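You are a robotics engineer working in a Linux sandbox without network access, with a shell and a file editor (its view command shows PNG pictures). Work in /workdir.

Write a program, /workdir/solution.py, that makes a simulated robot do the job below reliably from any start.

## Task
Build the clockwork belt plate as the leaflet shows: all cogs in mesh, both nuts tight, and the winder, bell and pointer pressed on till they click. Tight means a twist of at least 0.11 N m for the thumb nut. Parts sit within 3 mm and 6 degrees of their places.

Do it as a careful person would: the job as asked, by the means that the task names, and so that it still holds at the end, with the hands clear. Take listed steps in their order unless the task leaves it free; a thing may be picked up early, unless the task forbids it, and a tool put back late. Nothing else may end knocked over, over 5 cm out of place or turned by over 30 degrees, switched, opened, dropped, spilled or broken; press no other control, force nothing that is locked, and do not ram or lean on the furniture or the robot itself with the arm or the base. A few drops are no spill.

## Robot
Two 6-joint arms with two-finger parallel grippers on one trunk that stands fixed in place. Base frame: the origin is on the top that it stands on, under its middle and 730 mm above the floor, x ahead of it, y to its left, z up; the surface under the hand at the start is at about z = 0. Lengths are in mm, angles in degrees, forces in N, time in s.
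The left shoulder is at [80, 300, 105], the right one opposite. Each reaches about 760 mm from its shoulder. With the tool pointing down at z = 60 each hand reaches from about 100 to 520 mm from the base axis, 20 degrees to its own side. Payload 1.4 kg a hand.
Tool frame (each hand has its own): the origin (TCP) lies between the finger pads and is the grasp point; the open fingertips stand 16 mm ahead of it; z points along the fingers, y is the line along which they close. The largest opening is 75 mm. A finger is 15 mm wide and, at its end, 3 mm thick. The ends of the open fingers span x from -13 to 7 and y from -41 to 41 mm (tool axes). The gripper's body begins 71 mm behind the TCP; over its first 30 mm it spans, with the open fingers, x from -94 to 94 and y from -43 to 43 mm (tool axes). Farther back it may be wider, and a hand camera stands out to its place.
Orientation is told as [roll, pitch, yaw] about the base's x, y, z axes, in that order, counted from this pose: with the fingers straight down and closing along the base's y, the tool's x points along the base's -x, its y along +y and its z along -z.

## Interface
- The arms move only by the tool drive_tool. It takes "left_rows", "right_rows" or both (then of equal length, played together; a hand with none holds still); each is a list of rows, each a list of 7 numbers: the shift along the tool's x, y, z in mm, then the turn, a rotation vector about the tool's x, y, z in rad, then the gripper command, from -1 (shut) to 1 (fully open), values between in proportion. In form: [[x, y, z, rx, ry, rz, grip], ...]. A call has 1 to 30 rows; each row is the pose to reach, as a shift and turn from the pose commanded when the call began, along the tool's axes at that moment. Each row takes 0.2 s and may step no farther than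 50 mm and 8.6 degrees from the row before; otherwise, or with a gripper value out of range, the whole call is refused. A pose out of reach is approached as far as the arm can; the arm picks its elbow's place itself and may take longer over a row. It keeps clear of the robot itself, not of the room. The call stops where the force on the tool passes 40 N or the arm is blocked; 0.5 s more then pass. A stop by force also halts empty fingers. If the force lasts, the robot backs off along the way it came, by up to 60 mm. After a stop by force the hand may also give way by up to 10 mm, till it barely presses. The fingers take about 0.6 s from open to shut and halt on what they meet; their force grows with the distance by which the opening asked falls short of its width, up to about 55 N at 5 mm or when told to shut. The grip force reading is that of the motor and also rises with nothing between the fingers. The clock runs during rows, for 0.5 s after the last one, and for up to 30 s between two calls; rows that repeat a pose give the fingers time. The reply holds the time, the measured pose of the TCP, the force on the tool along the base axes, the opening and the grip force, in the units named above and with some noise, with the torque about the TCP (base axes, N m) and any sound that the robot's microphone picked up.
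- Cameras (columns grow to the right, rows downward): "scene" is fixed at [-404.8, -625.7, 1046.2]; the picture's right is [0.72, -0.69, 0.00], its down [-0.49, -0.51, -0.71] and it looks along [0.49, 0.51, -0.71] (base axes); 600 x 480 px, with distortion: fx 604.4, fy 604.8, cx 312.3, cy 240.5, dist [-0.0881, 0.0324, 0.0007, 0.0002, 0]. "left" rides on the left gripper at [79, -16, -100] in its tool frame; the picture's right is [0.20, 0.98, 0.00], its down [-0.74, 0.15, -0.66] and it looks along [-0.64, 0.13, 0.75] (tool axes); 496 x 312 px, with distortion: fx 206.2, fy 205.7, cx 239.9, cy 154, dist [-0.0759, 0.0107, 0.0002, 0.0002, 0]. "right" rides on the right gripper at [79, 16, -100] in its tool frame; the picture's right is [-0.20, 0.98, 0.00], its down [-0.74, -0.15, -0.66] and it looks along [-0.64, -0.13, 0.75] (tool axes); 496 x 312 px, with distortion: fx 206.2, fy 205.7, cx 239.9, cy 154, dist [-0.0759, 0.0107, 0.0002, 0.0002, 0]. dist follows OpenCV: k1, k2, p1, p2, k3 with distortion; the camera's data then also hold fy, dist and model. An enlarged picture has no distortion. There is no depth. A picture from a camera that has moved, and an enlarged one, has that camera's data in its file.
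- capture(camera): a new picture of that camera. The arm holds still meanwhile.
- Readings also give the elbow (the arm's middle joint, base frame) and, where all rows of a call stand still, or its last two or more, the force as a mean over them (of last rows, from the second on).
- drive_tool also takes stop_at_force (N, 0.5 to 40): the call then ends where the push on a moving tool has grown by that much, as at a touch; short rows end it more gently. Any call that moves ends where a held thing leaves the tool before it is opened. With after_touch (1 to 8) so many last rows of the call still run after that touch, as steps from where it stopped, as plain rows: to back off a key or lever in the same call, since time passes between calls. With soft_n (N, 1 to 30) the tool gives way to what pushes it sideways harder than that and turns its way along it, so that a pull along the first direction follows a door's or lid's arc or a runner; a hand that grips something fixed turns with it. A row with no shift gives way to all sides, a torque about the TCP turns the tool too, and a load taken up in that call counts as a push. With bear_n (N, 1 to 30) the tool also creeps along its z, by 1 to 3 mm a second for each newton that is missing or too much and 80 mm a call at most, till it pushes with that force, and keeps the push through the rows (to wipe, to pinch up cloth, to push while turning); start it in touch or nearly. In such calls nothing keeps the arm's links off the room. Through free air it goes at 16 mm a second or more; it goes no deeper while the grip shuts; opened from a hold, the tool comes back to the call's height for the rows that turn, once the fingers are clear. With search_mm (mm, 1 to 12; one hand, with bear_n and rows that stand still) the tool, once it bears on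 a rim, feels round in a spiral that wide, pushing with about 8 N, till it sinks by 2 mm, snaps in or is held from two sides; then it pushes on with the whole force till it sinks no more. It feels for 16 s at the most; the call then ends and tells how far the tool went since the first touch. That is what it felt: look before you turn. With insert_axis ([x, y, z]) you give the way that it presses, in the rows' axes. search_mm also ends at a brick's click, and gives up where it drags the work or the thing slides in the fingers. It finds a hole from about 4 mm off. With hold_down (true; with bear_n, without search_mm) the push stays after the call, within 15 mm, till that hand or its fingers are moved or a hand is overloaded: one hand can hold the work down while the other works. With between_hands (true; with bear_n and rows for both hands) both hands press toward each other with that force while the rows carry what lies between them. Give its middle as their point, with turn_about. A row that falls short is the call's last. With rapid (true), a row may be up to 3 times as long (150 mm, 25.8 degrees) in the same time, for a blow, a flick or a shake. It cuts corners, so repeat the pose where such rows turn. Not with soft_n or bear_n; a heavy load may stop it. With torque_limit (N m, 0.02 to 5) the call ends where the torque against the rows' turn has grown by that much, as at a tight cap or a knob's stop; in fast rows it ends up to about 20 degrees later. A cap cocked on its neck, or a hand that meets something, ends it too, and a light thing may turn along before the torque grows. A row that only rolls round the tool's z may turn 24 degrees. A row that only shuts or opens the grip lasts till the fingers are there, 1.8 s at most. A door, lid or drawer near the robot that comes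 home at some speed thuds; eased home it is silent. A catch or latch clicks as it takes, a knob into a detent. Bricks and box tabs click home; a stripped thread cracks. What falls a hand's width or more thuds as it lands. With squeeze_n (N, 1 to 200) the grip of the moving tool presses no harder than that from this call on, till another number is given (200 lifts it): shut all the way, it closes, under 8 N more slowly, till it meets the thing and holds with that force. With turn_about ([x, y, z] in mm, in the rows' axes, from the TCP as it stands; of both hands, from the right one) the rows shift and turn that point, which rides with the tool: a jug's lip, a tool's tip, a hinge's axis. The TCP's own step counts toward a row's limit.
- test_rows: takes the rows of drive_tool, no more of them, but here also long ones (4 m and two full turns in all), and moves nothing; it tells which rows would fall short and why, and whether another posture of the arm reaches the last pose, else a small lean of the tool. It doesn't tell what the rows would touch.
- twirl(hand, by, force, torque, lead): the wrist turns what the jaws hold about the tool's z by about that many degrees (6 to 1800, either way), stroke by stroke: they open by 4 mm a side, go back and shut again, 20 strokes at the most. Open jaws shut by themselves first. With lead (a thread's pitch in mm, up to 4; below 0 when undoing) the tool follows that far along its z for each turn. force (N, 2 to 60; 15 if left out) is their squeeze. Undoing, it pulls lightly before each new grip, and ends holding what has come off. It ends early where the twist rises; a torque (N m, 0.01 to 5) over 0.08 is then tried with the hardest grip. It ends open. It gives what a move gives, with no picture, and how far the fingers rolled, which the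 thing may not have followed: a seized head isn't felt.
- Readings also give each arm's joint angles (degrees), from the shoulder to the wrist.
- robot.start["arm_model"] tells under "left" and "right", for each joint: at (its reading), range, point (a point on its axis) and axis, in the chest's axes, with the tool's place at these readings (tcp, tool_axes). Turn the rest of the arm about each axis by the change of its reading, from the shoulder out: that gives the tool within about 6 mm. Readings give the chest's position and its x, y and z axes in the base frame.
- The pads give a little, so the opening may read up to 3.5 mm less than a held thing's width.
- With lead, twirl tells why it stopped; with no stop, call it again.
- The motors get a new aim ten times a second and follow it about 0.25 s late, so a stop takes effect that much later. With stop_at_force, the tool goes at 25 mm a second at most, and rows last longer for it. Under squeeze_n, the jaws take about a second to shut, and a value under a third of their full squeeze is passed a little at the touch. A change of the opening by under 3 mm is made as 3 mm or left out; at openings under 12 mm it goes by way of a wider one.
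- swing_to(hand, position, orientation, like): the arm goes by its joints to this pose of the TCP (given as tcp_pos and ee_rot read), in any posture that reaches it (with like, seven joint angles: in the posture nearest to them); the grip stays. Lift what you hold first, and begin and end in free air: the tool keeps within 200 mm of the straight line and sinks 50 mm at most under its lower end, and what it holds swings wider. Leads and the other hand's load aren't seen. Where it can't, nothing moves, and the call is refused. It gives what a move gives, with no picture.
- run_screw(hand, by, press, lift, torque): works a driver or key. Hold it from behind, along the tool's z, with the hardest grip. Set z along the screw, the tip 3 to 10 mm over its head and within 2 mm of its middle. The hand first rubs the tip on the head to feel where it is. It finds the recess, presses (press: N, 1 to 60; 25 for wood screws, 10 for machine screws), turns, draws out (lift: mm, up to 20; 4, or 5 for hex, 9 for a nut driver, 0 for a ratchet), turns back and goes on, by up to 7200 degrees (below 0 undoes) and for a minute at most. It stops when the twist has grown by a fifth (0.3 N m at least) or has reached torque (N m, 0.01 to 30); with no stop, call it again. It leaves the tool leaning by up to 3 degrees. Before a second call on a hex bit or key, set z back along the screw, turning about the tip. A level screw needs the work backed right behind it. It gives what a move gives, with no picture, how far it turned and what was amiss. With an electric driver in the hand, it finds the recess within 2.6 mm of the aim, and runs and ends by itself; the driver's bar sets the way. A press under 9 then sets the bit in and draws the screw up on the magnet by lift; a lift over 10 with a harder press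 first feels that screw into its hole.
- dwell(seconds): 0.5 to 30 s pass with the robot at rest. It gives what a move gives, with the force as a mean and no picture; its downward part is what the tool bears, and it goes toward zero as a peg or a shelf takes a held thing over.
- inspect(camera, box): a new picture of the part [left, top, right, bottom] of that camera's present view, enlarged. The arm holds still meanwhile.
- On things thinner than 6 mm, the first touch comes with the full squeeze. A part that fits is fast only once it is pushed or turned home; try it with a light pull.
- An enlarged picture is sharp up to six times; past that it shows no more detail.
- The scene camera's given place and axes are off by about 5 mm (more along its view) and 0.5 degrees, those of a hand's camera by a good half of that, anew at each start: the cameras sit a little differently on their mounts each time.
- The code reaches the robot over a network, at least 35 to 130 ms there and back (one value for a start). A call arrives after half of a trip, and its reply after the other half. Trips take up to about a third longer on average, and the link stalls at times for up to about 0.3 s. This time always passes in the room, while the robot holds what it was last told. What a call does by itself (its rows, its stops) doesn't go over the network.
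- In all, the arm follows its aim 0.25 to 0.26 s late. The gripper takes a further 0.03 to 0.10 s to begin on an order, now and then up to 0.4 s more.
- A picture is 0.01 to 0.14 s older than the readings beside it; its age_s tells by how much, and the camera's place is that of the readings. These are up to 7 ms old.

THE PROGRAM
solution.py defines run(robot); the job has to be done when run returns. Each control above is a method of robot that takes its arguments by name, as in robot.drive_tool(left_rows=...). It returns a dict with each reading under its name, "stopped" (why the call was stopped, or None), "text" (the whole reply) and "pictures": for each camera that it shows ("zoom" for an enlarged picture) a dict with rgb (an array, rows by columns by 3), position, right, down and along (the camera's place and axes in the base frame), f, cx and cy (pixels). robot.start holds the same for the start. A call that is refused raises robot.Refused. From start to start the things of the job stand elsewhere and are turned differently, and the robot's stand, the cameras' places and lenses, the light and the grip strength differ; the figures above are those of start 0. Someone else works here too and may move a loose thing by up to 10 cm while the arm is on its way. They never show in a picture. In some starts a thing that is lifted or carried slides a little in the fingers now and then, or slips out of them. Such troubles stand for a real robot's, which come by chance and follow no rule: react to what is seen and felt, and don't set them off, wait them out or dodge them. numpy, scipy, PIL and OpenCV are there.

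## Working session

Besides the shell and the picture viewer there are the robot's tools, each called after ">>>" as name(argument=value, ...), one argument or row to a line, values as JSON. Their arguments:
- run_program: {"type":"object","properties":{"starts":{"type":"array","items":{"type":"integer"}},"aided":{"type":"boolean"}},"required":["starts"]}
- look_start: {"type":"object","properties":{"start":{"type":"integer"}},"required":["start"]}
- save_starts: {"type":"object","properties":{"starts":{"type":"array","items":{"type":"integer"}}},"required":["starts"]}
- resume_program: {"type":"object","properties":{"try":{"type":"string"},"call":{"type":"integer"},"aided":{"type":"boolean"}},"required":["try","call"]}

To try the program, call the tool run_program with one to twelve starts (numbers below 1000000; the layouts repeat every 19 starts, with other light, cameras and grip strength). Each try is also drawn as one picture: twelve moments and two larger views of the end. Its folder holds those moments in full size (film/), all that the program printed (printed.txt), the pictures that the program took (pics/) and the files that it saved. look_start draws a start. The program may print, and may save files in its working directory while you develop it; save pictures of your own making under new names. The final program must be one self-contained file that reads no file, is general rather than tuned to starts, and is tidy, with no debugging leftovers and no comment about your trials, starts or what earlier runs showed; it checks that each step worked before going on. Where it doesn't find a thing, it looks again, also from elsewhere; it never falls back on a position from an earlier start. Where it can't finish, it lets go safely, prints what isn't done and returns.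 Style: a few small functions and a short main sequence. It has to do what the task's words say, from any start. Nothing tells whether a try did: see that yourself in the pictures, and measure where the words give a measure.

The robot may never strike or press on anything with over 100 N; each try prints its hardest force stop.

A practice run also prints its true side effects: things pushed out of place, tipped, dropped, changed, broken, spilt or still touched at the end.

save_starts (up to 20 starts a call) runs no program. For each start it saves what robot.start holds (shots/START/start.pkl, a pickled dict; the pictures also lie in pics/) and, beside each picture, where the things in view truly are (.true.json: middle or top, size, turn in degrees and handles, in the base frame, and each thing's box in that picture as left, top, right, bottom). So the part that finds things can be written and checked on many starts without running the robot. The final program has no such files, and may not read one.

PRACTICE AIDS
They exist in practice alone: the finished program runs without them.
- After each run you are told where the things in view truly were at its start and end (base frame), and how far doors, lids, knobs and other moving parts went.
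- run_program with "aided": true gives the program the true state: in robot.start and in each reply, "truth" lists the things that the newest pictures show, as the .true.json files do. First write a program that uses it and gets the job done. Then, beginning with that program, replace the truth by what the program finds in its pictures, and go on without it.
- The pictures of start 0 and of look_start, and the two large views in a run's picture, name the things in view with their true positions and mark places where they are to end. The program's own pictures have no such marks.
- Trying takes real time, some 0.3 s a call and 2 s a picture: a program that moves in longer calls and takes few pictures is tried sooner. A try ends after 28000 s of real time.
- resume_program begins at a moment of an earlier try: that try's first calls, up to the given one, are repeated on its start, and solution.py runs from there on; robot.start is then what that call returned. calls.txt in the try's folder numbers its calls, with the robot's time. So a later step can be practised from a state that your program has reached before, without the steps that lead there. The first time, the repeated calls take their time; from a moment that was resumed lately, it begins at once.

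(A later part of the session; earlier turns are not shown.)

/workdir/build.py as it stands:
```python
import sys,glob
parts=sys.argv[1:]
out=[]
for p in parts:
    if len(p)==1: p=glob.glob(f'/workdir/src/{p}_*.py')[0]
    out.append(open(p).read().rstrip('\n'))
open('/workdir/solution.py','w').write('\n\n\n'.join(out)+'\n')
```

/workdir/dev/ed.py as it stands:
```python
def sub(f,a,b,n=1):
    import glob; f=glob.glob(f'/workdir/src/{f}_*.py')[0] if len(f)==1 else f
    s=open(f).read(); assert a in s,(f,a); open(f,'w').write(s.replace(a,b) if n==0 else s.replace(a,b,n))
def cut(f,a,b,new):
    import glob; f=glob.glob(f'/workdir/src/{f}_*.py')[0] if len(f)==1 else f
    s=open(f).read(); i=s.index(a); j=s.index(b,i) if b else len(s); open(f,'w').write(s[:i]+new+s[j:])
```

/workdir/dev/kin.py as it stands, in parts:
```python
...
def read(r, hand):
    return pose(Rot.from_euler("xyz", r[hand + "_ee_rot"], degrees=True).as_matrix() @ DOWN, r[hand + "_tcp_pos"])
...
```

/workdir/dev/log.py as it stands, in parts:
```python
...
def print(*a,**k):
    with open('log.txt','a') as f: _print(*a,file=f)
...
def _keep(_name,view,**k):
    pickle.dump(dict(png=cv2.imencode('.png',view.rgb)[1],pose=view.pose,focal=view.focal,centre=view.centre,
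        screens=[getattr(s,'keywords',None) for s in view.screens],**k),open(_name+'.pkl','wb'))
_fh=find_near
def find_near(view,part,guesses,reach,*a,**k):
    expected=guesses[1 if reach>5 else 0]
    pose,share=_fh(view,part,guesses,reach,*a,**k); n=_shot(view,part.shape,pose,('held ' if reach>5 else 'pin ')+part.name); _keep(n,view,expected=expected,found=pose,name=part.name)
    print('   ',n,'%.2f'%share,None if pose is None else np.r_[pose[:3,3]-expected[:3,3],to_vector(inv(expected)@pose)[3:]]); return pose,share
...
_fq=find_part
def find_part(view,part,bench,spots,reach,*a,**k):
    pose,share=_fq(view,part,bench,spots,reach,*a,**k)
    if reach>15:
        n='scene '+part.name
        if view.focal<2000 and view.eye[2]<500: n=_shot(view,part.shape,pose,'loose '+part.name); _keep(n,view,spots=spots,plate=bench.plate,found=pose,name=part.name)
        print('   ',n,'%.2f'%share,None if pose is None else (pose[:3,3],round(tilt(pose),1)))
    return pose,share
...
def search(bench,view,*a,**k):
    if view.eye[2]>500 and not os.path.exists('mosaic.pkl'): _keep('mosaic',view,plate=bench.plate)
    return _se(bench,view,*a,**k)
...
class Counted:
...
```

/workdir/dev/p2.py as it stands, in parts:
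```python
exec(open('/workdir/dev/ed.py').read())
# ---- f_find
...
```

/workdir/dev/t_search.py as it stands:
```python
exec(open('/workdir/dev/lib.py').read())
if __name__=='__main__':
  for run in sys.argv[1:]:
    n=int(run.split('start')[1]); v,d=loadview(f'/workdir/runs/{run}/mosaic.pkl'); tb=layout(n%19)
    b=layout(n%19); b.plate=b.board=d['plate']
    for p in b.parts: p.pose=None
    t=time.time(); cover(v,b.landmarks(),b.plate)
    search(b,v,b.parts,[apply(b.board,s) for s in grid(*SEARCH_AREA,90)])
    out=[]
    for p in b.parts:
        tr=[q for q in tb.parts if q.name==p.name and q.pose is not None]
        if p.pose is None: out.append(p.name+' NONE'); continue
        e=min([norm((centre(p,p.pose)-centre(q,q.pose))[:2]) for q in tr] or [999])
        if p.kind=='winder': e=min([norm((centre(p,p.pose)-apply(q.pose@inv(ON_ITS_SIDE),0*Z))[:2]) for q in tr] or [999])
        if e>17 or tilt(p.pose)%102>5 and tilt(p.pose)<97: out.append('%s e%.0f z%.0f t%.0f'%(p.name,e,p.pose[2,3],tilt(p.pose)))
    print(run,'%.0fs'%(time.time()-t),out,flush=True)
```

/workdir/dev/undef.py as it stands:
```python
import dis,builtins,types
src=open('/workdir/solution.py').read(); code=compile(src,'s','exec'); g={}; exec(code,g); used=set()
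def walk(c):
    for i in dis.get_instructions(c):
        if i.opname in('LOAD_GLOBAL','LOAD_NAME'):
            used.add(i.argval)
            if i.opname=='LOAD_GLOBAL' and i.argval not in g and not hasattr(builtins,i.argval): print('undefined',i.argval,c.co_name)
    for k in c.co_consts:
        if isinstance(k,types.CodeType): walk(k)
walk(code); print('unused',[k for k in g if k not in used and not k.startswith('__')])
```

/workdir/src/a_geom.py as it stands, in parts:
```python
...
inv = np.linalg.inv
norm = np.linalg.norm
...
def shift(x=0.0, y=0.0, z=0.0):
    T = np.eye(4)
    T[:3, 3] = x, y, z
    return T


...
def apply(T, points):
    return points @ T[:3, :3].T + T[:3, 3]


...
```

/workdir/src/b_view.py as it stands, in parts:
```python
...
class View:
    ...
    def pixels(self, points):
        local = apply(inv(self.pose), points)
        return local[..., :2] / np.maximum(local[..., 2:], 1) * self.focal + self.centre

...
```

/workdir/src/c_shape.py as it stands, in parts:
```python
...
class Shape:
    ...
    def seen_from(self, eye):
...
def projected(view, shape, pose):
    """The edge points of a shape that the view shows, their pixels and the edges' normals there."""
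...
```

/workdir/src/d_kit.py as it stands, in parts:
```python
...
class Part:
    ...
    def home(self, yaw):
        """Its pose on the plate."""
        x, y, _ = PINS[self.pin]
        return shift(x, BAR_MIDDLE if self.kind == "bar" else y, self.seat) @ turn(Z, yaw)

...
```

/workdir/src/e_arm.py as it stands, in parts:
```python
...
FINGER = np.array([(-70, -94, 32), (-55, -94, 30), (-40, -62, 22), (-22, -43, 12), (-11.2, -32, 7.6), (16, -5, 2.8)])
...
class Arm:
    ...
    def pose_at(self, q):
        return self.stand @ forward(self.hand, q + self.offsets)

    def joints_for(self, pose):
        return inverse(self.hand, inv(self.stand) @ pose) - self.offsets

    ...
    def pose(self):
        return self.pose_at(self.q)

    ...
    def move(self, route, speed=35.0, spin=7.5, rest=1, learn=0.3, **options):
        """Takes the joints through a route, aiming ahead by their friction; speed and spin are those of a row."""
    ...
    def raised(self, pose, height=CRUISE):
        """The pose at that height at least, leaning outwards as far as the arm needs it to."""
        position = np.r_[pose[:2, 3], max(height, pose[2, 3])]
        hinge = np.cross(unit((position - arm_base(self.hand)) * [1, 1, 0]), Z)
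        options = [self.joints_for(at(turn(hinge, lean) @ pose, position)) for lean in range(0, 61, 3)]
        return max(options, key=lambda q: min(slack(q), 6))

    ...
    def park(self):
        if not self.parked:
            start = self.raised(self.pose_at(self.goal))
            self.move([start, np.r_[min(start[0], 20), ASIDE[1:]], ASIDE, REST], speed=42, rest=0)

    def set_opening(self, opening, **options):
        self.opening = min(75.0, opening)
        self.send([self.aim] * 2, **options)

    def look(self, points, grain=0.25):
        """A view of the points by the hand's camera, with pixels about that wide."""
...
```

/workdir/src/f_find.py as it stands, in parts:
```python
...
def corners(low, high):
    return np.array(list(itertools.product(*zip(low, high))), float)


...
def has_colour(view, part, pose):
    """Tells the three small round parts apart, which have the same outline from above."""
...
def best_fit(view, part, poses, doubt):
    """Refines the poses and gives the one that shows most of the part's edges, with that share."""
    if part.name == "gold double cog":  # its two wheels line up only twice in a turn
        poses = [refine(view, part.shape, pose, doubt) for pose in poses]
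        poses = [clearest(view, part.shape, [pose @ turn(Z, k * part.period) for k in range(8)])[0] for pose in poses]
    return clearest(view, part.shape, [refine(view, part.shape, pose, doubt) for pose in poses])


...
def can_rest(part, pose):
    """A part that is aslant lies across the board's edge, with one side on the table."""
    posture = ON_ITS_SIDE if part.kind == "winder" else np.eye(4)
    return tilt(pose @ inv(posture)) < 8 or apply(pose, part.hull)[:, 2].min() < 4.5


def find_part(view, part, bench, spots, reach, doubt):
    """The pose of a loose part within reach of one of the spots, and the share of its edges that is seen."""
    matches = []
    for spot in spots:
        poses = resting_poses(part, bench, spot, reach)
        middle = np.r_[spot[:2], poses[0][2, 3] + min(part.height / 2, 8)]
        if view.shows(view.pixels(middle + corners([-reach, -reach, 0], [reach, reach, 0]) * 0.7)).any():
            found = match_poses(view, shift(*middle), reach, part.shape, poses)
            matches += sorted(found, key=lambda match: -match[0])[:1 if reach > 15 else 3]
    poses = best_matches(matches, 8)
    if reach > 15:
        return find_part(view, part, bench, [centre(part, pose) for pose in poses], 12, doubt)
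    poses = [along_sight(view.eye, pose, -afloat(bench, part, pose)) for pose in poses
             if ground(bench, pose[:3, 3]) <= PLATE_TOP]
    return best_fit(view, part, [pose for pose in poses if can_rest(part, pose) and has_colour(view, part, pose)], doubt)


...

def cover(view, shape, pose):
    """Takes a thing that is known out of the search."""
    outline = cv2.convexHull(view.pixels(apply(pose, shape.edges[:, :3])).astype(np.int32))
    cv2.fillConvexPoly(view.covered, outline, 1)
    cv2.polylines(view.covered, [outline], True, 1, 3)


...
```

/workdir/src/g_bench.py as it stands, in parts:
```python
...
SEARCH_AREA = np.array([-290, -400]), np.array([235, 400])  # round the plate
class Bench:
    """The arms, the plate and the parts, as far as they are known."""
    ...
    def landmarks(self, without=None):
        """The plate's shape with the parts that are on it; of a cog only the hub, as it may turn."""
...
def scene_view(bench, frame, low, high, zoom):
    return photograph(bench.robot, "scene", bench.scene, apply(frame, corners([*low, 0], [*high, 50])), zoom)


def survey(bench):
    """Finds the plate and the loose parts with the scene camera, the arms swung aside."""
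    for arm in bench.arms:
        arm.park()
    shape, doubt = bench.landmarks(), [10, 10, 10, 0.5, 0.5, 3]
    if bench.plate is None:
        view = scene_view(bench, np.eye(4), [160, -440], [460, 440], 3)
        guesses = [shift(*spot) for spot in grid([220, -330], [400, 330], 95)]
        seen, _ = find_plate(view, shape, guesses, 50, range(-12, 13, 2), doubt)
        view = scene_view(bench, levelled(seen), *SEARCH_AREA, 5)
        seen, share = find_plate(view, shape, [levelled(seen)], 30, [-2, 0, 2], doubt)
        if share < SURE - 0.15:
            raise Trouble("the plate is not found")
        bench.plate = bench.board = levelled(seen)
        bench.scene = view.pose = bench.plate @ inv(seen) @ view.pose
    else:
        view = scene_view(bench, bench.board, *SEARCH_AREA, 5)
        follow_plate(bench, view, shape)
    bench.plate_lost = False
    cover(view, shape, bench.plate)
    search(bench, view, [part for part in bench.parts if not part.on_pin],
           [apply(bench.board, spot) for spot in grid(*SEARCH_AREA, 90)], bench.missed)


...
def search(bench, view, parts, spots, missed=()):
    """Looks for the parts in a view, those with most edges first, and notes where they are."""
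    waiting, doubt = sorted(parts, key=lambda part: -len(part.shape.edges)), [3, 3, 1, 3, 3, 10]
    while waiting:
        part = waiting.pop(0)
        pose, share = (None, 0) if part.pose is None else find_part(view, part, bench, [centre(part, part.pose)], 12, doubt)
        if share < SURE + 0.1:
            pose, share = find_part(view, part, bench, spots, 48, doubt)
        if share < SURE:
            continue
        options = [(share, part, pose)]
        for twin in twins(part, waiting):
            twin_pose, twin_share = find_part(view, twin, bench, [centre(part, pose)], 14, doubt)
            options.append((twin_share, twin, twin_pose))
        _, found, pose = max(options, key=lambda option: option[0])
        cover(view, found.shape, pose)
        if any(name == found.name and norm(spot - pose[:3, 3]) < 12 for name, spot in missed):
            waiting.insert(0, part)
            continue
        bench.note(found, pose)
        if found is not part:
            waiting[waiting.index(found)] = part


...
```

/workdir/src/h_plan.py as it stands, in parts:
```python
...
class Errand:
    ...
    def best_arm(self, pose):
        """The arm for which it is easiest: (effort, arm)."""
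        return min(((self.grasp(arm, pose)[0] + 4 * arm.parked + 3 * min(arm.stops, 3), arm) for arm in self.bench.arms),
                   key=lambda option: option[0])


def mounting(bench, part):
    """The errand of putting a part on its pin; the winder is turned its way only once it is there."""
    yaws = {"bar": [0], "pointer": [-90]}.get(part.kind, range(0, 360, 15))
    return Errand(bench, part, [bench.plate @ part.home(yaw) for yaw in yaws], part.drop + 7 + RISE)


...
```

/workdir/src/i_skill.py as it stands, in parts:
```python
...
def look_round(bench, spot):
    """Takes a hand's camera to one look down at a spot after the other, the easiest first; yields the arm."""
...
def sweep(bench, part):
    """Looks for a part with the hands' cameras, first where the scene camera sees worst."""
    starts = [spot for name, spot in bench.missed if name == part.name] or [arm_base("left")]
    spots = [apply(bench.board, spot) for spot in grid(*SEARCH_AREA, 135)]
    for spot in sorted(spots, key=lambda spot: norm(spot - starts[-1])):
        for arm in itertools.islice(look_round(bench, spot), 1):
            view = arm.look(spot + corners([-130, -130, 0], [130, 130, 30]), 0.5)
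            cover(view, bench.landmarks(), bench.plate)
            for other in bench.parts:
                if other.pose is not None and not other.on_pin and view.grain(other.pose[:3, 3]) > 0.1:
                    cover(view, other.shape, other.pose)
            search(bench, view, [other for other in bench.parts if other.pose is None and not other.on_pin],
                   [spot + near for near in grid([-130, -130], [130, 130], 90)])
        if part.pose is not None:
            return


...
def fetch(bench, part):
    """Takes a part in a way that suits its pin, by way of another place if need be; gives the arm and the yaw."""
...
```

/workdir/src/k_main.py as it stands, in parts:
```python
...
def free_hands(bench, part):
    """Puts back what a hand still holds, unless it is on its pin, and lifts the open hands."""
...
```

View /workdir/view/a.png

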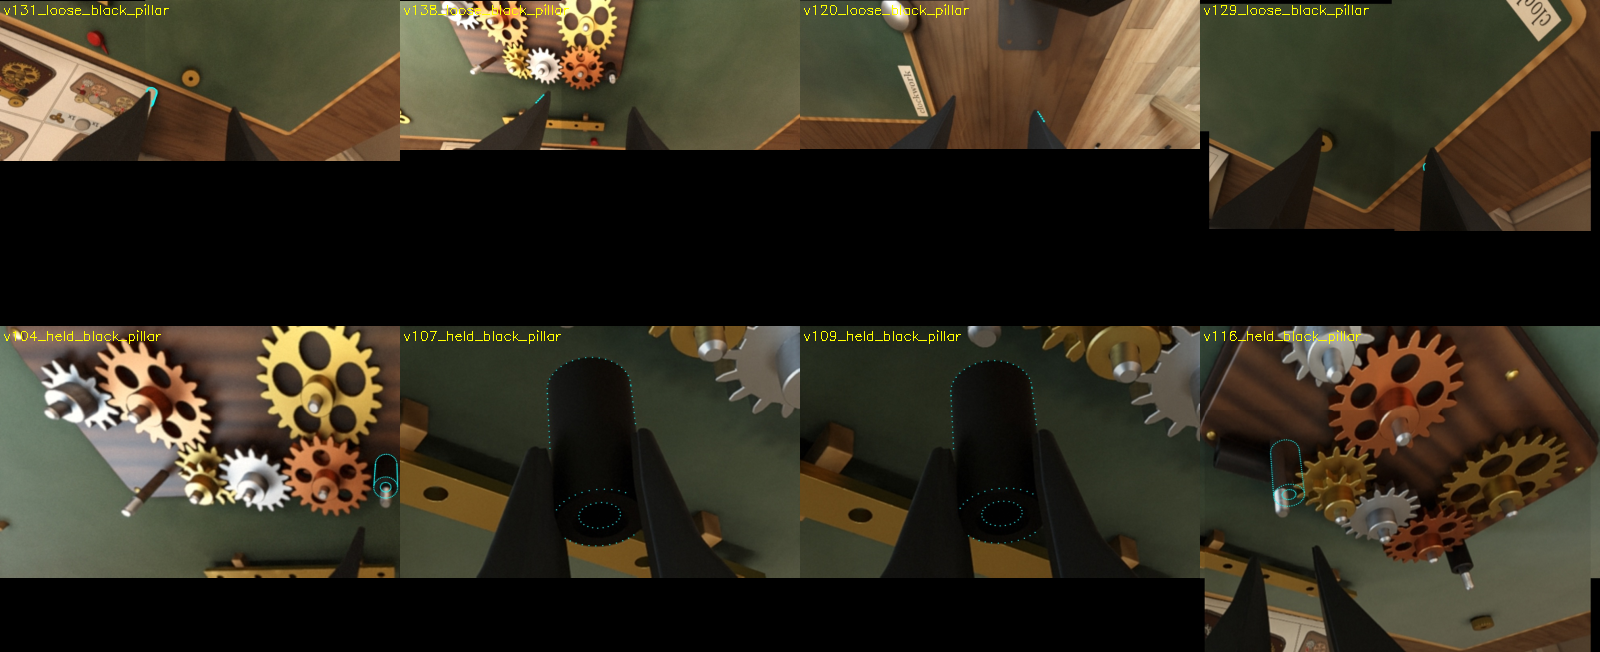

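```bash
cd /workdir && python3 - <<'E'
exec(open('/workdir/dev/ed.py').read())
cut('f','def cover(','def find_near','''def cover(view, pose, points):
    """Takes a thing that is known out of the search."""
    outline = cv2.convexHull(view.pixels(apply(pose, points[:, :3])).astype(np.int32))
    cv2.fillConvexPoly(view.covered, outline, 1)
    cv2.polylines(view.covered, [outline], True, 1, 3)


''')
sub('g','cover(view, shape, bench.plate)','cover(view, bench.plate, shape.edges)')
sub('g','cover(view, found.shape, pose)','cover(view, pose, found.shape.edges)')
sub('i','cover(view, bench.landmarks(), bench.plate)','''cover(view, bench.plate, bench.landmarks().edges)
            for side in 1, -1:
                cover(view, arm.pose, np.array([(x, side * (37.5 + y), z) for z, back, thickness in FINGER
                                                for x in (back, 7) for y in (0, thickness)]))''')
sub('i','cover(view, other.shape, other.pose)','cover(view, other.pose, other.shape.edges)')
sub('f','''    return best_fit(view, part, [pose for pose in poses if can_rest(part, pose) and has_colour(view, part, pose)], doubt)''',
'''    poses = [pose for pose in poses if can_rest(part, pose) and in_sight(view, part, pose) and has_colour(view, part, pose)]
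    return best_fit(view, part, poses, doubt)''')
sub('f','''def find_part(''','''def in_sight(view, part, pose):
    """Whether the view shows enough of a part's edges to tell it by."""
    edges = part.shape.seen_from(apply(inv(pose), view.eye))
    return len(projected(view, part.shape, pose)[0]) > 0.45 * len(edges)


def find_part(''')
sub('/workdir/dev/t_search.py','cover(v,b.landmarks(),b.plate)','cover(v,b.plate,b.landmarks().edges)')
E
cat > dev/x8.py <<'E'
def things(robot):
    out={}
    for c in 'scene','left','right':
        t=robot.capture(camera=c).get('truth',[])
        for o in (t if isinstance(t,list) else t.get('things',[])): out[o['name'],tuple(o['centre'])]=o
    return list(out.values())
def drop(bench,arm,part,yaw,rng,frac=None):
    q=arm.joints_for(shift(z=part.drop+26)@bench.plate@part.home(yaw)@inv(arm.grip))
    start,end=arm.raised(arm.pose_at(arm.goal)),arm.raised(arm.pose_at(q))
    f=frac or (rng.uniform(.02,.45) if rng.random()<.6 else rng.uniform(.45,1))
    mid=arm.raised(arm.pose_at(start+f*(end-start)))
    rows=arm.rows
    def late(aims):
        r=rows(aims)
        for row in list(r.values())[0][-2:]: row[6]=1
        return r
    arm.rows=late
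    try: arm.move([start,mid],rest=0)
    finally: del arm.rows
    arm.grip=None; arm.set_opening(75); return f,arm.pose[:3,3]
def run(robot):
    import traceback
    bench = Bench(Counted(robot)); survey(bench); rng=np.random.default_rng(int(abs(robot.start['pictures']['scene']['position'][0])*10))
    rec=[]
    for i in rng.permutation([0,1,2,3,4,5,6,7,9,10,12,13,14])[:7]:
        part=bench.parts[i]
        if part.pose is None: continue
        try:
            cost,arm=mounting(bench,part).best_arm(part.pose)
            if cost>29: continue
            arm,yaw=fetch(bench,part); f,p=drop(bench,arm,part,yaw,rng); robot.dwell(seconds=1.5)
            T=[o for o in things(robot) if o['name']==part.name]; T.sort(key=lambda o:norm(np.array(o['centre'][:2])-p[:2]))
            print('DROP',part.name,'%.2f'%f,p-bench.plate[:3,3],'->',[(np.array(o['centre'])-bench.plate[:3,3],o['tilt']) for o in T[:1]]); rec.append((i,p))
        except Exception:
            print('FAILED', part.name, traceback.format_exc()[-300:]); free_hands(bench, part)
    T=things(robot); out=[]
    for arm in bench.arms: arm.park()
    _keep('mosaic2',scene_view(bench,bench.board,*SEARCH_AREA,5),plate=bench.plate,truth=things(robot),rec=rec)
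    for i,p in rec:
        part=bench.parts[i]; U=sorted([o for o in T if o['name']==part.name],key=lambda o:norm(np.array(o['centre'][:2])-p[:2]))
        if U and (U[0]['tilt']>3 and part.kind!='winder' or U[0]['foot_top_z'][0]>10):
            spot=np.r_[U[0]['centre'][:2],0]
            for k,arm in enumerate(itertools.islice(look_round(bench,spot),2)):
                v=arm.look(spot+corners([-60,-60,0],[60,60,50]),.3); _keep(f'stray{i}_{k}',v,plate=bench.plate,truth=U[0],i=i); cv2.imwrite(f'stray{i}_{k}.jpg',v.rgb[:,:,::-1])
E
python3 build.py src/*.py dev/log.py dev/x8.py && python3 dev/undef.py
```

```text
unused ['install', 'save_state', 'load_state', 'truth', 'run']
```

>>> run_program(
  starts=[48,49,50,51,52,53,54,55,56,57,58,59],
  aided=true,
)

```text
start 48: the program ran to its end; ended at 311 s after 199 calls; force stops 0; side effects: none; picture: runs/030_start48/film.png
truly, at the start (base frame, mm): belt plate middle [317.0, 150.0, 36.0], turned -90.0 degrees; large gold cog middle [414.0, -159.0, 18.0], turned -6.0 degrees; copper double cog middle [193.0, -41.0, 18.0], turned 105.0 degrees; middle silver cog middle [146.0, 215.0, 8.0], turned -106.0 degrees; gold double cog middle [345.0, 315.0, 22.0], turned 92.0 degrees; single copper cog middle [361.0, 449.0, 18.0], turned -79.0 degrees; small silver cog middle [378.0, -76.0, 18.0], turned -41.0 degrees; cream collar middle [497.0, 157.0, 14.0], turned 102.0 degrees; bridge bar middle [455.0, 150.0, 22.0], turned -90.0 degrees; black pillar middle [422.0, 461.0, 23.0], turned -80.0 degrees; black pillar middle [323.0, -37.0, 23.0], turned 103.0 degrees; thumb nut middle [510.0, 100.0, 16.0], turned -8.0 degrees; butterfly winder middle [501.0, 196.0, 14.0], turned 158.0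 degrees; silver bell middle [498.0, 348.0, 18.0], turned -71.0 degrees; red pointer middle [433.0, 274.0, 16.0], turned -116.0 degrees; green project board middle [370.0, 150.0, 10.0], turned -90.0 degrees
truly, at the end (base frame, mm): belt plate middle [317.0, 150.0, 36.0], turned -90.0 degrees; large gold cog middle [414.0, -159.0, 18.0], turned -5.0 degrees; copper double cog middle [193.0, -41.0, 18.0], turned 105.0 degrees; middle silver cog middle [188.0, 194.0, 13.0], turned -108.0 degrees; gold double cog middle [344.0, 308.0, 22.0], turned 91.0 degrees; small silver cog middle [386.0, -79.0, 22.0], turned -39.0 degrees; cream collar middle [498.0, 157.0, 14.0], turned 104.0 degrees; bridge bar middle [455.0, 150.0, 22.0], turned -90.0 degrees; black pillar middle [342.0, -45.0, 16.0], turned 51.0 degrees; thumb nut middle [510.0, 100.0, 16.0], turned -8.0 degrees; thumb nut middle [268.0, -183.0, 16.0], turned 39.0 degrees; butterfly winder middle [501.0, 196.0, 14.0], turned 158.0 degrees; silver bell middle [498.0, 348.0, 18.0], turned -71.0 degrees; red pointer middle [433.0, 274.0, 16.0], turned -116.0 degrees; green project board middle [370.0, 150.0, 10.0], turned -90.0 degrees; clockwork leaflet middle [640.0, 150.0, 133.0], turned -90.0 degrees

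start 49: the program ran to its end; ended at 288 s after 203 calls; force stops 0; side effects: none; picture: runs/030_start49/film.png
truly, at the start (base frame, mm): belt plate middle [317.0, 50.0, 36.0], turned -90.0 degrees; large gold cog middle [120.0, -92.0, 9.0], turned -81.0 degrees; copper double cog middle [249.0, -182.0, 22.0], turned -103.0 degrees; gold double cog middle [345.0, 215.0, 22.0], turned 92.0 degrees; single copper cog middle [210.0, 319.0, 18.0], turned -8.0 degrees; small silver cog middle [280.0, -287.0, 18.0], turned 49.0 degrees; cream collar middle [505.0, 94.0, 14.0], turned 37.0 degrees; bridge bar middle [455.0, 50.0, 22.0], turned -90.0 degrees; black pillar middle [328.0, 373.0, 23.0], turned 111.0 degrees; black pillar middle [516.0, -117.0, 23.0], turned 79.0 degrees; thumb nut middle [282.0, 279.0, 16.0], turned -43.0 degrees; thumb nut middle [408.0, -275.0, 16.0], turned -108.0 degrees; butterfly winder middle [485.0, -218.0, 14.0], turned -49.0 degrees; silver bell middle [432.0, 304.0, 18.0], turned -159.0 degrees; red pointer middle [416.0, -220.0, 16.0], turned 175.0 degrees; green project board middle [370.0, 50.0, 10.0], turned -90.0 degrees
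truly, at the end (base frame, mm): belt plate middle [317.0, 50.0, 36.0], turned -90.0 degrees; large gold cog middle [249.0, 17.0, 25.0], turned -58.0 degrees; copper double cog middle [271.0, -144.0, 22.0], turned -98.0 degrees; middle silver cog middle [265.0, 220.0, 17.0], turned 22.0 degrees; gold double cog middle [345.0, 215.0, 22.0], turned 92.0 degrees; single copper cog middle [298.0, 229.0, 26.0], turned -30.0 degrees; small silver cog middle [280.0, -287.0, 18.0], turned 49.0 degrees; bridge bar middle [452.0, 53.0, 22.0], turned -89.0 degrees; black pillar middle [328.0, 375.0, 23.0], turned 106.0 degrees; black pillar middle [516.0, -117.0, 23.0], turned 79.0 degrees; thumb nut middle [282.0, 279.0, 16.0], turned -43.0 degrees; thumb nut middle [408.0, -275.0, 16.0], turned -108.0 degrees; butterfly winder middle [479.0, -136.0, 14.0], turned -21.0 degrees; silver bell middle [432.0, 304.0, 18.0], turned -159.0 degrees; red pointer middle [416.0, -220.0, 16.0], turned 175.0 degrees; green project board middle [370.0, 50.0, 10.0], turned -90.0 degrees

start 50: the program ran to its end; ended at 355 s after 210 calls; force stops 0; side effects: none; picture: runs/030_start50/film.png
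truly, at the start (base frame, mm): belt plate middle [317.0, 50.0, 36.0], turned -90.0 degrees; large gold cog middle [345.0, -125.0, 18.0], turned 36.0 degrees; copper double cog middle [324.0, -300.0, 22.0], turned -42.0 degrees; middle silver cog middle [282.0, 255.0, 17.0], turned 89.0 degrees; gold double cog middle [189.0, 238.0, 18.0], turned -12.0 degrees; single copper cog middle [381.0, 382.0, 18.0], turned 106.0 degrees; small silver cog middle [432.0, -205.0, 18.0], turned -89.0 degrees; cream collar middle [493.0, 136.0, 14.0], turned -127.0 degrees; bridge bar middle [455.0, 50.0, 22.0], turned -90.0 degrees; black pillar middle [474.0, 341.0, 23.0], turned -70.0 degrees; black pillar middle [499.0, 84.0, 23.0], turned -134.0 degrees; thumb nut middle [491.0, 177.0, 16.0], turned 12.0 degrees; thumb nut middle [192.0, -148.0, 7.0], turned 169.0 degrees; butterfly winder middle [424.0, -69.0, 14.0], turned 165.0 degrees; silver bell middle [196.0, 315.0, 15.0], turned 63.0 degrees; red pointer middle [475.0, -96.0, 16.0], turned 38.0 degrees
truly, at the end (base frame, mm): belt plate middle [317.0, 50.0, 36.0], turned -90.0 degrees; large gold cog middle [345.0, -125.0, 18.0], turned 36.0 degrees; copper double cog middle [324.0, -300.0, 22.0], turned -42.0 degrees; middle silver cog middle [322.0, 189.0, 17.0], turned 79.0 degrees; gold double cog middle [189.0, 238.0, 18.0], turned -12.0 degrees; single copper cog middle [381.0, 382.0, 18.0], turned 107.0 degrees; small silver cog middle [421.0, -193.0, 18.0], turned -74.0 degrees; cream collar middle [493.0, 136.0, 14.0], turned -127.0 degrees; bridge bar middle [452.0, 54.0, 22.0], turned -90.0 degrees; black pillar middle [494.0, 342.0, 16.0], turned -87.0 degrees; black pillar middle [499.0, 84.0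, 23.0], turned -134.0 degrees; thumb nut middle [491.0, 177.0, 16.0], turned 12.0 degrees; thumb nut middle [197.0, -210.0, 10.0], turned 172.0 degrees; butterfly winder middle [424.0, -69.0, 14.0], turned 165.0 degrees; silver bell middle [196.0, 315.0, 15.0], turned 63.0 degrees; red pointer middle [390.0, -106.0, 13.0], turned -131.0 degrees

start 51: the program ran to its end; ended at 340 s after 216 calls; force stops 0; side effects: none; picture: runs/030_start51/film.png
truly, at the start (base frame, mm): belt plate middle [317.0, -150.0, 36.0], turned -90.0 degrees; large gold cog middle [399.0, -364.0, 19.0], turned -133.0 degrees; copper double cog middle [193.0, -413.0, 18.0], turned 11.0 degrees; middle silver cog middle [272.0, 40.0, 17.0], turned -5.0 degrees; gold double cog middle [122.0, -42.0, 13.0], turned -54.0 degrees; single copper cog middle [343.0, 141.0, 18.0], turned -94.0 degrees; small silver cog middle [405.0, -237.0, 18.0], turned -94.0 degrees; cream collar middle [526.0, 85.0, 14.0], turned 76.0 degrees; bridge bar middle [455.0, -150.0, 22.0], turned -90.0 degrees; black pillar middle [463.0, -264.0, 23.0], turned -114.0 degrees; black pillar middle [320.0, -424.0, 23.0], turned 18.0 degrees; thumb nut middle [386.0, 50.0, 16.0], turned 18.0 degrees; thumb nut middle [500.0, -101.0, 16.0], turned -152.0 degrees; butterfly winder middle [504.0, -314.0, 14.0], turned -118.0 degrees; silver bell middle [215.0, 109.0, 18.0], turned -54.0 degrees; red pointer middle [479.0, -437.0, 16.0], turned 155.0 degrees
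truly, at the end (base frame, mm): belt plate middle [317.0, -150.0, 36.0], turned -90.0 degrees; middle silver cog middle [273.0, 40.0, 17.0], turned -5.0 degrees; gold double cog middle [122.0, -42.0, 13.0], turned -54.0 degrees; single copper cog middle [343.0, 141.0, 18.0], turned -94.0 degrees; small silver cog middle [405.0, -237.0, 18.0], turned -94.0 degrees; cream collar middle [469.0, -13.0, 14.0], turned 64.0 degrees; bridge bar middle [453.0, -150.0, 22.0], turned -90.0 degrees; thumb nut middle [395.0, 62.0, 20.0], turned -47.0 degrees; thumb nut middle [500.0, -101.0, 16.0], turned -152.0 degrees; butterfly winder middle [335.0, -160.0, 25.0], turned -15.0 degrees; silver bell middle [215.0, 109.0, 18.0], turned -54.0 degrees; red pointer middle [480.0, -438.0, 16.0], turned 154.0 degrees; green project board middle [370.0, -150.0, 10.0], turned -90.0 degrees; clockwork leaflet middle [647.0, -157.0, 133.0], turned -90.0 degrees

start 52: the program ran to its end; ended at 321 s after 195 calls; force stops 0; side effects: none; picture: runs/030_start52/film.png
truly, at the start (base frame, mm): belt plate middle [317.0, 100.0, 36.0], turned -90.0 degrees; large gold cog middle [345.0, -75.0, 18.0], turned 36.0 degrees; copper double cog middle [463.0, -92.0, 22.0], turned -79.0 degrees; middle silver cog middle [265.0, 270.0, 17.0], turned 22.0 degrees; gold double cog middle [345.0, 265.0, 22.0], turned 92.0 degrees; single copper cog middle [300.0, 394.0, 18.0], turned 15.0 degrees; small silver cog middle [267.0, -191.0, 18.0], turned -85.0 degrees; cream collar middle [525.0, 345.0, 14.0], turned 8.0 degrees; bridge bar middle [455.0, 100.0, 22.0], turned -90.0 degrees; black pillar middle [393.0, 384.0, 23.0], turned -2.0 degrees; black pillar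 middle [355.0, -207.0, 23.0], turned 125.0 degrees; thumb nut middle [438.0, 404.0, 16.0], turned -131.0 degrees; thumb nut middle [217.0, -188.0, 16.0], turned -146.0 degrees; butterfly winder middle [537.0, -150.0, 10.0], turned -103.0 degrees; silver bell middle [208.0, 362.0, 18.0], turned 27.0 degrees; red pointer middle [405.0, -218.0, 16.0], turned -177.0 degrees
truly, at the end (base frame, mm): belt plate middle [317.0, 100.0, 36.0], turned -90.0 degrees; large gold cog middle [330.0, 61.0, 48.0], turned 68.0 degrees; copper double cog middle [463.0, -92.0, 22.0], turned -79.0 degrees; middle silver cog middle [265.0, 270.0, 17.0], turned 22.0 degrees; gold double cog middle [346.0, 265.0, 22.0], turned 89.0 degrees; single copper cog middle [300.0, 394.0, 18.0], turned 15.0 degrees; small silver cog middle [307.0, -34.0, 18.0], turned -73.0 degrees; bridge bar middle [455.0, 100.0, 22.0], turned -90.0 degrees; black pillar middle [355.0, -207.0, 23.0], turned 125.0 degrees; thumb nut middle [399.0, 97.0, 16.0], turned -31.0 degrees; butterfly winder middle [537.0, -151.0, 10.0], turned -103.0 degrees; silver bell middle [208.0, 362.0, 18.0], turned 27.0 degrees; red pointer middle [396.0, -212.0, 16.0], turned -173.0 degrees; green project board middle [370.0, 100.0, 10.0], turned -90.0 degrees; clockwork leaflet middle [640.0, 100.0, 133.0], turned -90.0 degrees

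start 53: the program ran to its end; ended at 225 s after 152 calls; force stops 0; side effects: none; picture: runs/030_start53/film.png
truly, at the start (base frame, mm): belt plate middle [317.0, -50.0, 36.0], turned -90.0 degrees; large gold cog middle [234.0, -367.0, 18.0], turned 128.0 degrees; copper double cog middle [396.0, -216.0, 22.0], turned 78.0 degrees; middle silver cog middle [118.0, 55.0, 8.0], turned -17.0 degrees; gold double cog middle [345.0, 115.0, 22.0], turned 92.0 degrees; single copper cog middle [242.0, 210.0, 18.0], turned 67.0 degrees; small silver cog middle [410.0, -365.0, 18.0], turned 20.0 degrees; cream collar middle [422.0, 12.0, 14.0], turned 165.0 degrees; bridge bar middle [455.0, -50.0, 22.0], turned -90.0 degrees; black pillar middle [480.0, -241.0, 23.0], turned -171.0 degrees; black pillar middle [508.0, -201.0, 23.0], turned 151.0 degrees; thumb nut middle [240.0, 275.0, 16.0], turned -135.0 degrees; thumb nut middle [313.0, -387.0, 16.0], turned -111.0 degrees; butterfly winder middle [468.0, -317.0, 14.0], turned 152.0 degrees; silver bell middle [441.0, 167.0, 18.0], turned 153.0 degrees; red pointer middle [319.0, -258.0, 16.0], turned -16.0 degrees
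truly, at the end (base frame, mm): belt plate middle [317.0, -50.0, 36.0], turned -90.0 degrees; large gold cog middle [234.0, -367.0, 18.0], turned 128.0 degrees; copper double cog middle [396.0, -216.0, 22.0], turned 78.0 degrees; middle silver cog middle [119.0, 45.0, 8.0], turned -19.0 degrees; gold double cog middle [344.0, 107.0, 22.0], turned 97.0 degrees; single copper cog middle [242.0, 210.0, 18.0], turned 67.0 degrees; small silver cog middle [410.0, -365.0, 18.0], turned 20.0 degrees; cream collar middle [415.0, 12.0, 14.0], turned 167.0 degrees; bridge bar middle [455.0, -50.0, 22.0], turned -90.0 degrees; black pillar middle [433.0, -85.0, 23.0], turned -140.0 degrees; black pillar middle [508.0, -201.0, 23.0], turned 151.0 degrees; thumb nut middle [240.0, 275.0, 16.0], turned -135.0 degrees; thumb nut middle [313.0, -387.0, 16.0], turned -111.0 degrees; butterfly winder middle [468.0, -317.0, 14.0], turned 152.0 degrees; silver bell middle [421.0, 92.0, 18.0], turned 140.0 degrees; red pointer middle [239.0, -212.0, 16.0], turned -28.0 degrees

start 54: the program ran to its end; ended at 294 s after 193 calls; force stops 0; side effects: none; picture: runs/030_start54/film.png
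truly, at the start (base frame, mm): belt plate middle [317.0, 50.0, 36.0], turned -90.0 degrees; large gold cog middle [482.0, -213.0, 18.0], turned 15.0 degrees; copper double cog middle [218.0, -140.0, 22.0], turned 33.0 degrees; middle silver cog middle [265.0, 220.0, 17.0], turned 22.0 degrees; gold double cog middle [345.0, 215.0, 22.0], turned 92.0 degrees; single copper cog middle [238.0, 307.0, 18.0], turned 28.0 degrees; small silver cog middle [260.0, -221.0, 18.0], turned 79.0 degrees; cream collar middle [496.0, -20.0, 14.0], turned 176.0 degrees; bridge bar middle [455.0, 50.0, 22.0], turned -90.0 degrees; black pillar middle [507.0, 158.0, 23.0], turned -10.0 degrees; black pillar middle [499.0, 211.0, 23.0], turned 46.0 degrees; thumb nut middle [315.0, 314.0, 16.0], turned 72.0 degrees; thumb nut middle [299.0, -125.0, 16.0], turned 71.0 degrees; butterfly winder middle [276.0, -299.0, 14.0], turned -95.0 degrees; silver bell middle [383.0, 372.0, 18.0], turned -69.0 degrees; red pointer middle [410.0, -220.0, 16.0], turned 93.0 degrees
truly, at the end (base frame, mm): belt plate middle [317.0, 50.0, 36.0], turned -90.0 degrees; large gold cog middle [391.0, 13.0, 24.0], turned 47.0 degrees; copper double cog middle [218.0, -140.0, 22.0], turned 33.0 degrees; middle silver cog middle [265.0, 220.0, 17.0], turned 22.0 degrees; gold double cog middle [345.0, 215.0, 22.0], turned 92.0 degrees; single copper cog middle [248.0, 309.0, 18.0], turned 28.0 degrees; small silver cog middle [260.0, -221.0, 18.0], turned 79.0 degrees; cream collar middle [496.0, -20.0, 14.0], turned 176.0 degrees; bridge bar middle [453.0, 52.0, 22.0], turned -90.0 degrees; black pillar middle [507.0, 158.0, 23.0], turned -10.0 degrees; black pillar middle [499.0, 211.0, 23.0],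 turned 46.0 degrees; thumb nut middle [315.0, 314.0, 16.0], turned 72.0 degrees; thumb nut middle [308.0, -84.0, 16.0], turned 59.0 degrees; butterfly winder middle [276.0, -299.0, 14.0], turned -95.0 degrees; silver bell middle [381.0, 372.0, 18.0], turned -69.0 degrees; red pointer middle [401.0, -220.0, 16.0], turned 97.0 degrees

start 55: the program ran to its end; ended at 295 s after 194 calls; force stops 0; side effects: none; picture: runs/030_start55/film.png
truly, at the start (base frame, mm): belt plate middle [317.0, 50.0, 36.0], turned -90.0 degrees; large gold cog middle [409.0, -282.0, 18.0], turned -23.0 degrees; copper double cog middle [215.0, -166.0, 22.0], turned 56.0 degrees; middle silver cog middle [250.0, 231.0, 17.0], turned 82.0 degrees; gold double cog middle [345.0, 215.0, 22.0], turned 92.0 degrees; single copper cog middle [456.0, 355.0, 18.0], turned -117.0 degrees; small silver cog middle [375.0, -170.0, 18.0], turned 63.0 degrees; cream collar middle [447.0, -81.0, 14.0], turned 171.0 degrees; bridge bar middle [455.0, 50.0, 22.0], turned -90.0 degrees; black pillar middle [392.0, -54.0, 23.0], turned 95.0 degrees; black pillar middle [508.0, -179.0, 23.0], turned -128.0 degrees; thumb nut middle [217.0, 284.0, 16.0], turned -20.0 degrees; thumb nut middle [315.0, -287.0, 16.0], turned 179.0 degrees; butterfly winder middle [506.0, 82.0, 14.0], turned -99.0 degrees; silver bell middle [236.0, 364.0, 18.0], turned -47.0 degrees; red pointer middle [498.0, 28.0, 16.0], turned 171.0 degrees
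truly, at the end (base frame, mm): belt plate middle [317.0, 50.0, 36.0], turned -90.0 degrees; large gold cog middle [409.0, -282.0, 18.0], turned -23.0 degrees; copper double cog middle [297.0, -78.0, 22.0], turned 71.0 degrees; middle silver cog middle [250.0, 231.0, 17.0], turned 82.0 degrees; gold double cog middle [345.0, 215.0, 22.0], turned 92.0 degrees; single copper cog middle [456.0, 355.0, 18.0], turned -117.0 degrees; small silver cog middle [375.0, -166.0, 18.0], turned 55.0 degrees; cream collar middle [414.0, -24.0, 14.0], turned 176.0 degrees; bridge bar middle [455.0, 50.0, 22.0], turned -90.0 degrees; black pillar middle [392.0, -54.0, 23.0], turned 95.0 degrees; black pillar middle [508.0, -179.0, 23.0], turned -128.0 degrees; thumb nut middle [425.0, -7.0, 16.0], turned -4.0 degrees; butterfly winder middle [506.0, 82.0, 14.0], turned -99.0 degrees; red pointer middle [502.0, 13.0, 13.0], turned -5.0 degrees; green project board middle [370.0, 50.0, 10.0], turned -90.0 degrees; clockwork leaflet middle [642.0, -4.0, 133.0], turned -90.0 degrees

start 56: the program ran to its end; ended at 310 s after 198 calls; force stops 0; side effects: none; picture: runs/030_start56/film.png
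truly, at the start (base frame, mm): belt plate middle [317.0, 100.0, 36.0], turned -90.0 degrees; large gold cog middle [311.0, -251.0, 18.0], turned -59.0 degrees; copper double cog middle [230.0, -102.0, 22.0], turned -180.0 degrees; middle silver cog middle [227.0, 276.0, 17.0], turned -7.0 degrees; gold double cog middle [345.0, 265.0, 22.0], turned 92.0 degrees; single copper cog middle [458.0, 247.0, 18.0], turned 95.0 degrees; small silver cog middle [412.0, -206.0, 18.0], turned 175.0 degrees; cream collar middle [503.0, -39.0, 14.0], turned -53.0 degrees; bridge bar middle [455.0, 100.0, 22.0], turned -90.0 degrees; black pillar middle [504.0, 367.0, 23.0], turned 64.0 degrees; black pillar middle [493.0, 298.0, 23.0], turned -128.0 degrees; thumb nut middle [228.0, 332.0, 16.0], turned -27.0 degrees; thumb nut middle [458.0, -155.0, 16.0], turned 47.0 degrees; butterfly winder middle [388.0, -84.0, 14.0], turned -150.0 degrees; silver bell middle [446.0, 325.0, 18.0], turned 117.0 degrees; red pointer middle [227.0, -161.0, 16.0], turned -135.0 degrees
truly, at the end (base frame, mm): belt plate middle [317.0, 100.0, 36.0], turned -90.0 degrees; large gold cog middle [350.0, -206.0, 18.0], turned -29.0 degrees; copper double cog middle [230.0, -102.0, 22.0], turned -180.0 degrees; middle silver cog middle [238.0, 276.0, 17.0], turned -8.0 degrees; gold double cog middle [345.0, 265.0, 22.0], turned 92.0 degrees; single copper cog middle [458.0, 247.0, 18.0], turned 95.0 degrees; small silver cog middle [396.0, -155.0, 24.0], turned -177.0 degrees; cream collar middle [497.0, -38.0, 14.0], turned -54.0 degrees; bridge bar middle [454.0, 101.0, 22.0], turned -90.0 degrees; black pillar middle [504.0, 367.0, 23.0], turned 64.0 degrees; black pillar middle [493.0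, 298.0, 23.0], turned -128.0 degrees; thumb nut middle [458.0, -155.0, 16.0], turned 47.0 degrees; butterfly winder middle [388.0, -84.0, 14.0], turned -150.0 degrees; red pointer middle [227.0, -161.0, 16.0], turned -135.0 degrees; green project board middle [370.0, 100.0, 10.0], turned -90.0 degrees; clockwork leaflet middle [645.0, 114.0, 133.0], turned -89.0 degrees

start 57: the program ran to its end; ended at 317 s after 205 calls; force stops 0; side effects: none; picture: runs/030_start57/film.png
truly, at the start (base frame, mm): belt plate middle [317.0, 50.0, 36.0], turned -90.0 degrees; large gold cog middle [346.0, -292.0, 18.0], turned 28.0 degrees; copper double cog middle [344.0, -144.0, 22.0], turned -35.0 degrees; middle silver cog middle [112.0, 117.0, 8.0], turned 74.0 degrees; gold double cog middle [345.0, 215.0, 22.0], turned 92.0 degrees; single copper cog middle [453.0, 315.0, 18.0], turned -167.0 degrees; small silver cog middle [462.0, -240.0, 18.0], turned -97.0 degrees; cream collar middle [498.0, 238.0, 14.0], turned -21.0 degrees; bridge bar middle [455.0, 50.0, 22.0], turned -90.0 degrees; black pillar middle [275.0, 367.0, 23.0], turned -168.0 degrees; black pillar middle [486.0, 40.0, 23.0], turned -126.0 degrees; thumb nut middle [498.0, 175.0, 16.0], turned 14.0 degrees; thumb nut middle [103.0, -144.0, 7.0], turned -120.0 degrees; butterfly winder middle [227.0, -215.0, 14.0], turned -142.0 degrees; silver bell middle [252.0, 321.0, 18.0], turned 29.0 degrees; red pointer middle [485.0, -161.0, 16.0], turned 117.0 degrees
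truly, at the end (base frame, mm): belt plate middle [317.0, 50.0, 36.0], turned -90.0 degrees; large gold cog middle [346.0, -292.0, 18.0], turned 28.0 degrees; copper double cog middle [344.0, -144.0, 22.0], turned -35.0 degrees; middle silver cog middle [241.0, 50.0, 19.0], turned 91.0 degrees; gold double cog middle [360.0, 178.0, 22.0], turned 82.0 degrees; single copper cog middle [453.0, 315.0, 18.0], turned -167.0 degrees; small silver cog middle [426.0, -153.0, 18.0], turned -86.0 degrees; cream collar middle [476.0, 197.0, 14.0], turned -24.0 degrees; bridge bar middle [454.0, 49.0, 22.0], turned -90.0 degrees; black pillar middle [275.0, 367.0, 23.0], turned -168.0 degrees; black pillar middle [496.0, 39.0, 23.0], turned -123.0 degrees; thumb nut middle [498.0, 175.0, 16.0], turned 14.0 degrees; thumb nut middle [103.0, -144.0, 7.0], turned -120.0 degrees; butterfly winder middle [227.0, -215.0, 14.0], turned -142.0 degrees; silver bell middle [257.0, 326.0, 18.0], turned 30.0 degrees; red pointer middle [485.0, -161.0, 16.0], turned 117.0 degrees

start 58: the program ran to its end; ended at 251 s after 165 calls; force stops 0; side effects: none; picture: runs/030_start58/film.png
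truly, at the start (base frame, mm): belt plate middle [317.0, 50.0, 36.0], turned -90.0 degrees; large gold cog middle [368.0, -271.0, 18.0], turned 162.0 degrees; copper double cog middle [401.0, -140.0, 22.0], turned 106.0 degrees; middle silver cog middle [206.0, 233.0, 17.0], turned 135.0 degrees; gold double cog middle [282.0, 268.0, 22.0], turned -75.0 degrees; single copper cog middle [373.0, 346.0, 18.0], turned -130.0 degrees; small silver cog middle [184.0, -156.0, 9.0], turned -37.0 degrees; cream collar middle [253.0, 364.0, 14.0], turned -15.0 degrees; bridge bar middle [455.0, 50.0, 22.0], turned -90.0 degrees; black pillar middle [467.0, 318.0, 23.0], turned 142.0 degrees; black pillar middle [493.0, -198.0, 23.0], turned -63.0 degrees; thumb nut middle [507.0, 250.0, 16.0], turned 25.0 degrees; thumb nut middle [285.0, -269.0, 16.0], turned 91.0 degrees; butterfly winder middle [481.0, -152.0, 14.0], turned 108.0 degrees; silver bell middle [504.0, 146.0, 18.0], turned -32.0 degrees; red pointer middle [411.0, -40.0, 16.0], turned 134.0 degrees
truly, at the end (base frame, mm): belt plate middle [317.0, 50.0, 36.0], turned -90.0 degrees; large gold cog middle [377.0, -231.0, 18.0], turned 166.0 degrees; copper double cog middle [401.0, -140.0, 22.0], turned 107.0 degrees; middle silver cog middle [206.0, 233.0, 17.0], turned 135.0 degrees; gold double cog middle [282.0, 268.0, 22.0], turned -75.0 degrees; single copper cog middle [321.0, 356.0, 18.0], turned -130.0 degrees; cream collar middle [257.0, 367.0, 14.0], turned -11.0 degrees; bridge bar middle [455.0, 50.0, 22.0], turned -90.0 degrees; black pillar middle [446.0, 263.0, 23.0], turned 134.0 degrees; black pillar middle [493.0, -198.0, 23.0], turned -63.0 degrees; thumb nut middle [507.0, 250.0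, 16.0], turned 25.0 degrees; thumb nut middle [285.0, -269.0, 16.0], turned 91.0 degrees; butterfly winder middle [481.0, -152.0, 14.0], turned 108.0 degrees; silver bell middle [504.0, 146.0, 18.0], turned -32.0 degrees; red pointer middle [376.0, -116.0, 14.0], turned -80.0 degrees; green project board middle [370.0, 50.0, 10.0], turned -90.0 degrees

start 59: the program ran to its end; ended at 239 s after 174 calls; force stops 0; side effects: none; picture: runs/030_start59/film.png
truly, at the start (base frame, mm): belt plate middle [317.0, 250.0, 36.0], turned -90.0 degrees; large gold cog middle [372.0, 84.0, 18.0], turned -73.0 degrees; copper double cog middle [58.0, 126.0, 13.0], turned 108.0 degrees; middle silver cog middle [194.0, 439.0, 14.0], turned -70.0 degrees; gold double cog middle [345.0, 415.0, 22.0], turned 92.0 degrees; single copper cog middle [491.0, 426.0, 18.0], turned 176.0 degrees; small silver cog middle [288.0, -36.0, 18.0], turned 103.0 degrees; cream collar middle [495.0, 181.0, 14.0], turned -111.0 degrees; bridge bar middle [455.0, 250.0, 22.0], turned -90.0 degrees; black pillar middle [344.0, 566.0, 23.0], turned 27.0 degrees; thumb nut middle [438.0, 529.0, 16.0], turned 132.0 degrees; thumb nut middle [468.0, 93.0, 16.0], turned 69.0 degrees; butterfly winder middle [358.0, -73.0, 14.0], turned 32.0 degrees; silver bell middle [502.0, 284.0, 18.0], turned -108.0 degrees; red pointer middle [495.0, 48.0, 16.0], turned -78.0 degrees; green project board middle [370.0, 250.0, 10.0], turned -90.0 degrees
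truly, at the end (base frame, mm): belt plate middle [317.0, 250.0, 36.0], turned -90.0 degrees; copper double cog middle [228.0, 145.0, 22.0], turned 133.0 degrees; middle silver cog middle [195.0, 443.0, 14.0], turned -72.0 degrees; gold double cog middle [345.0, 415.0, 22.0], turned 92.0 degrees; single copper cog middle [491.0, 426.0, 18.0], turned 176.0 degrees; bridge bar middle [450.0, 250.0, 22.0], turned -90.0 degrees; black pillar middle [344.0, 566.0, 23.0], turned 27.0 degrees; black pillar middle [269.0, 78.0, 16.0], turned 45.0 degrees; thumb nut middle [438.0, 529.0, 16.0], turned 132.0 degrees; thumb nut middle [468.0, 93.0, 16.0], turned 69.0 degrees; silver bell middle [479.0, 271.0, 18.0], turned -108.0 degrees; green project board middle [370.0, 250.0, 10.0], turned -90.0 degrees
```

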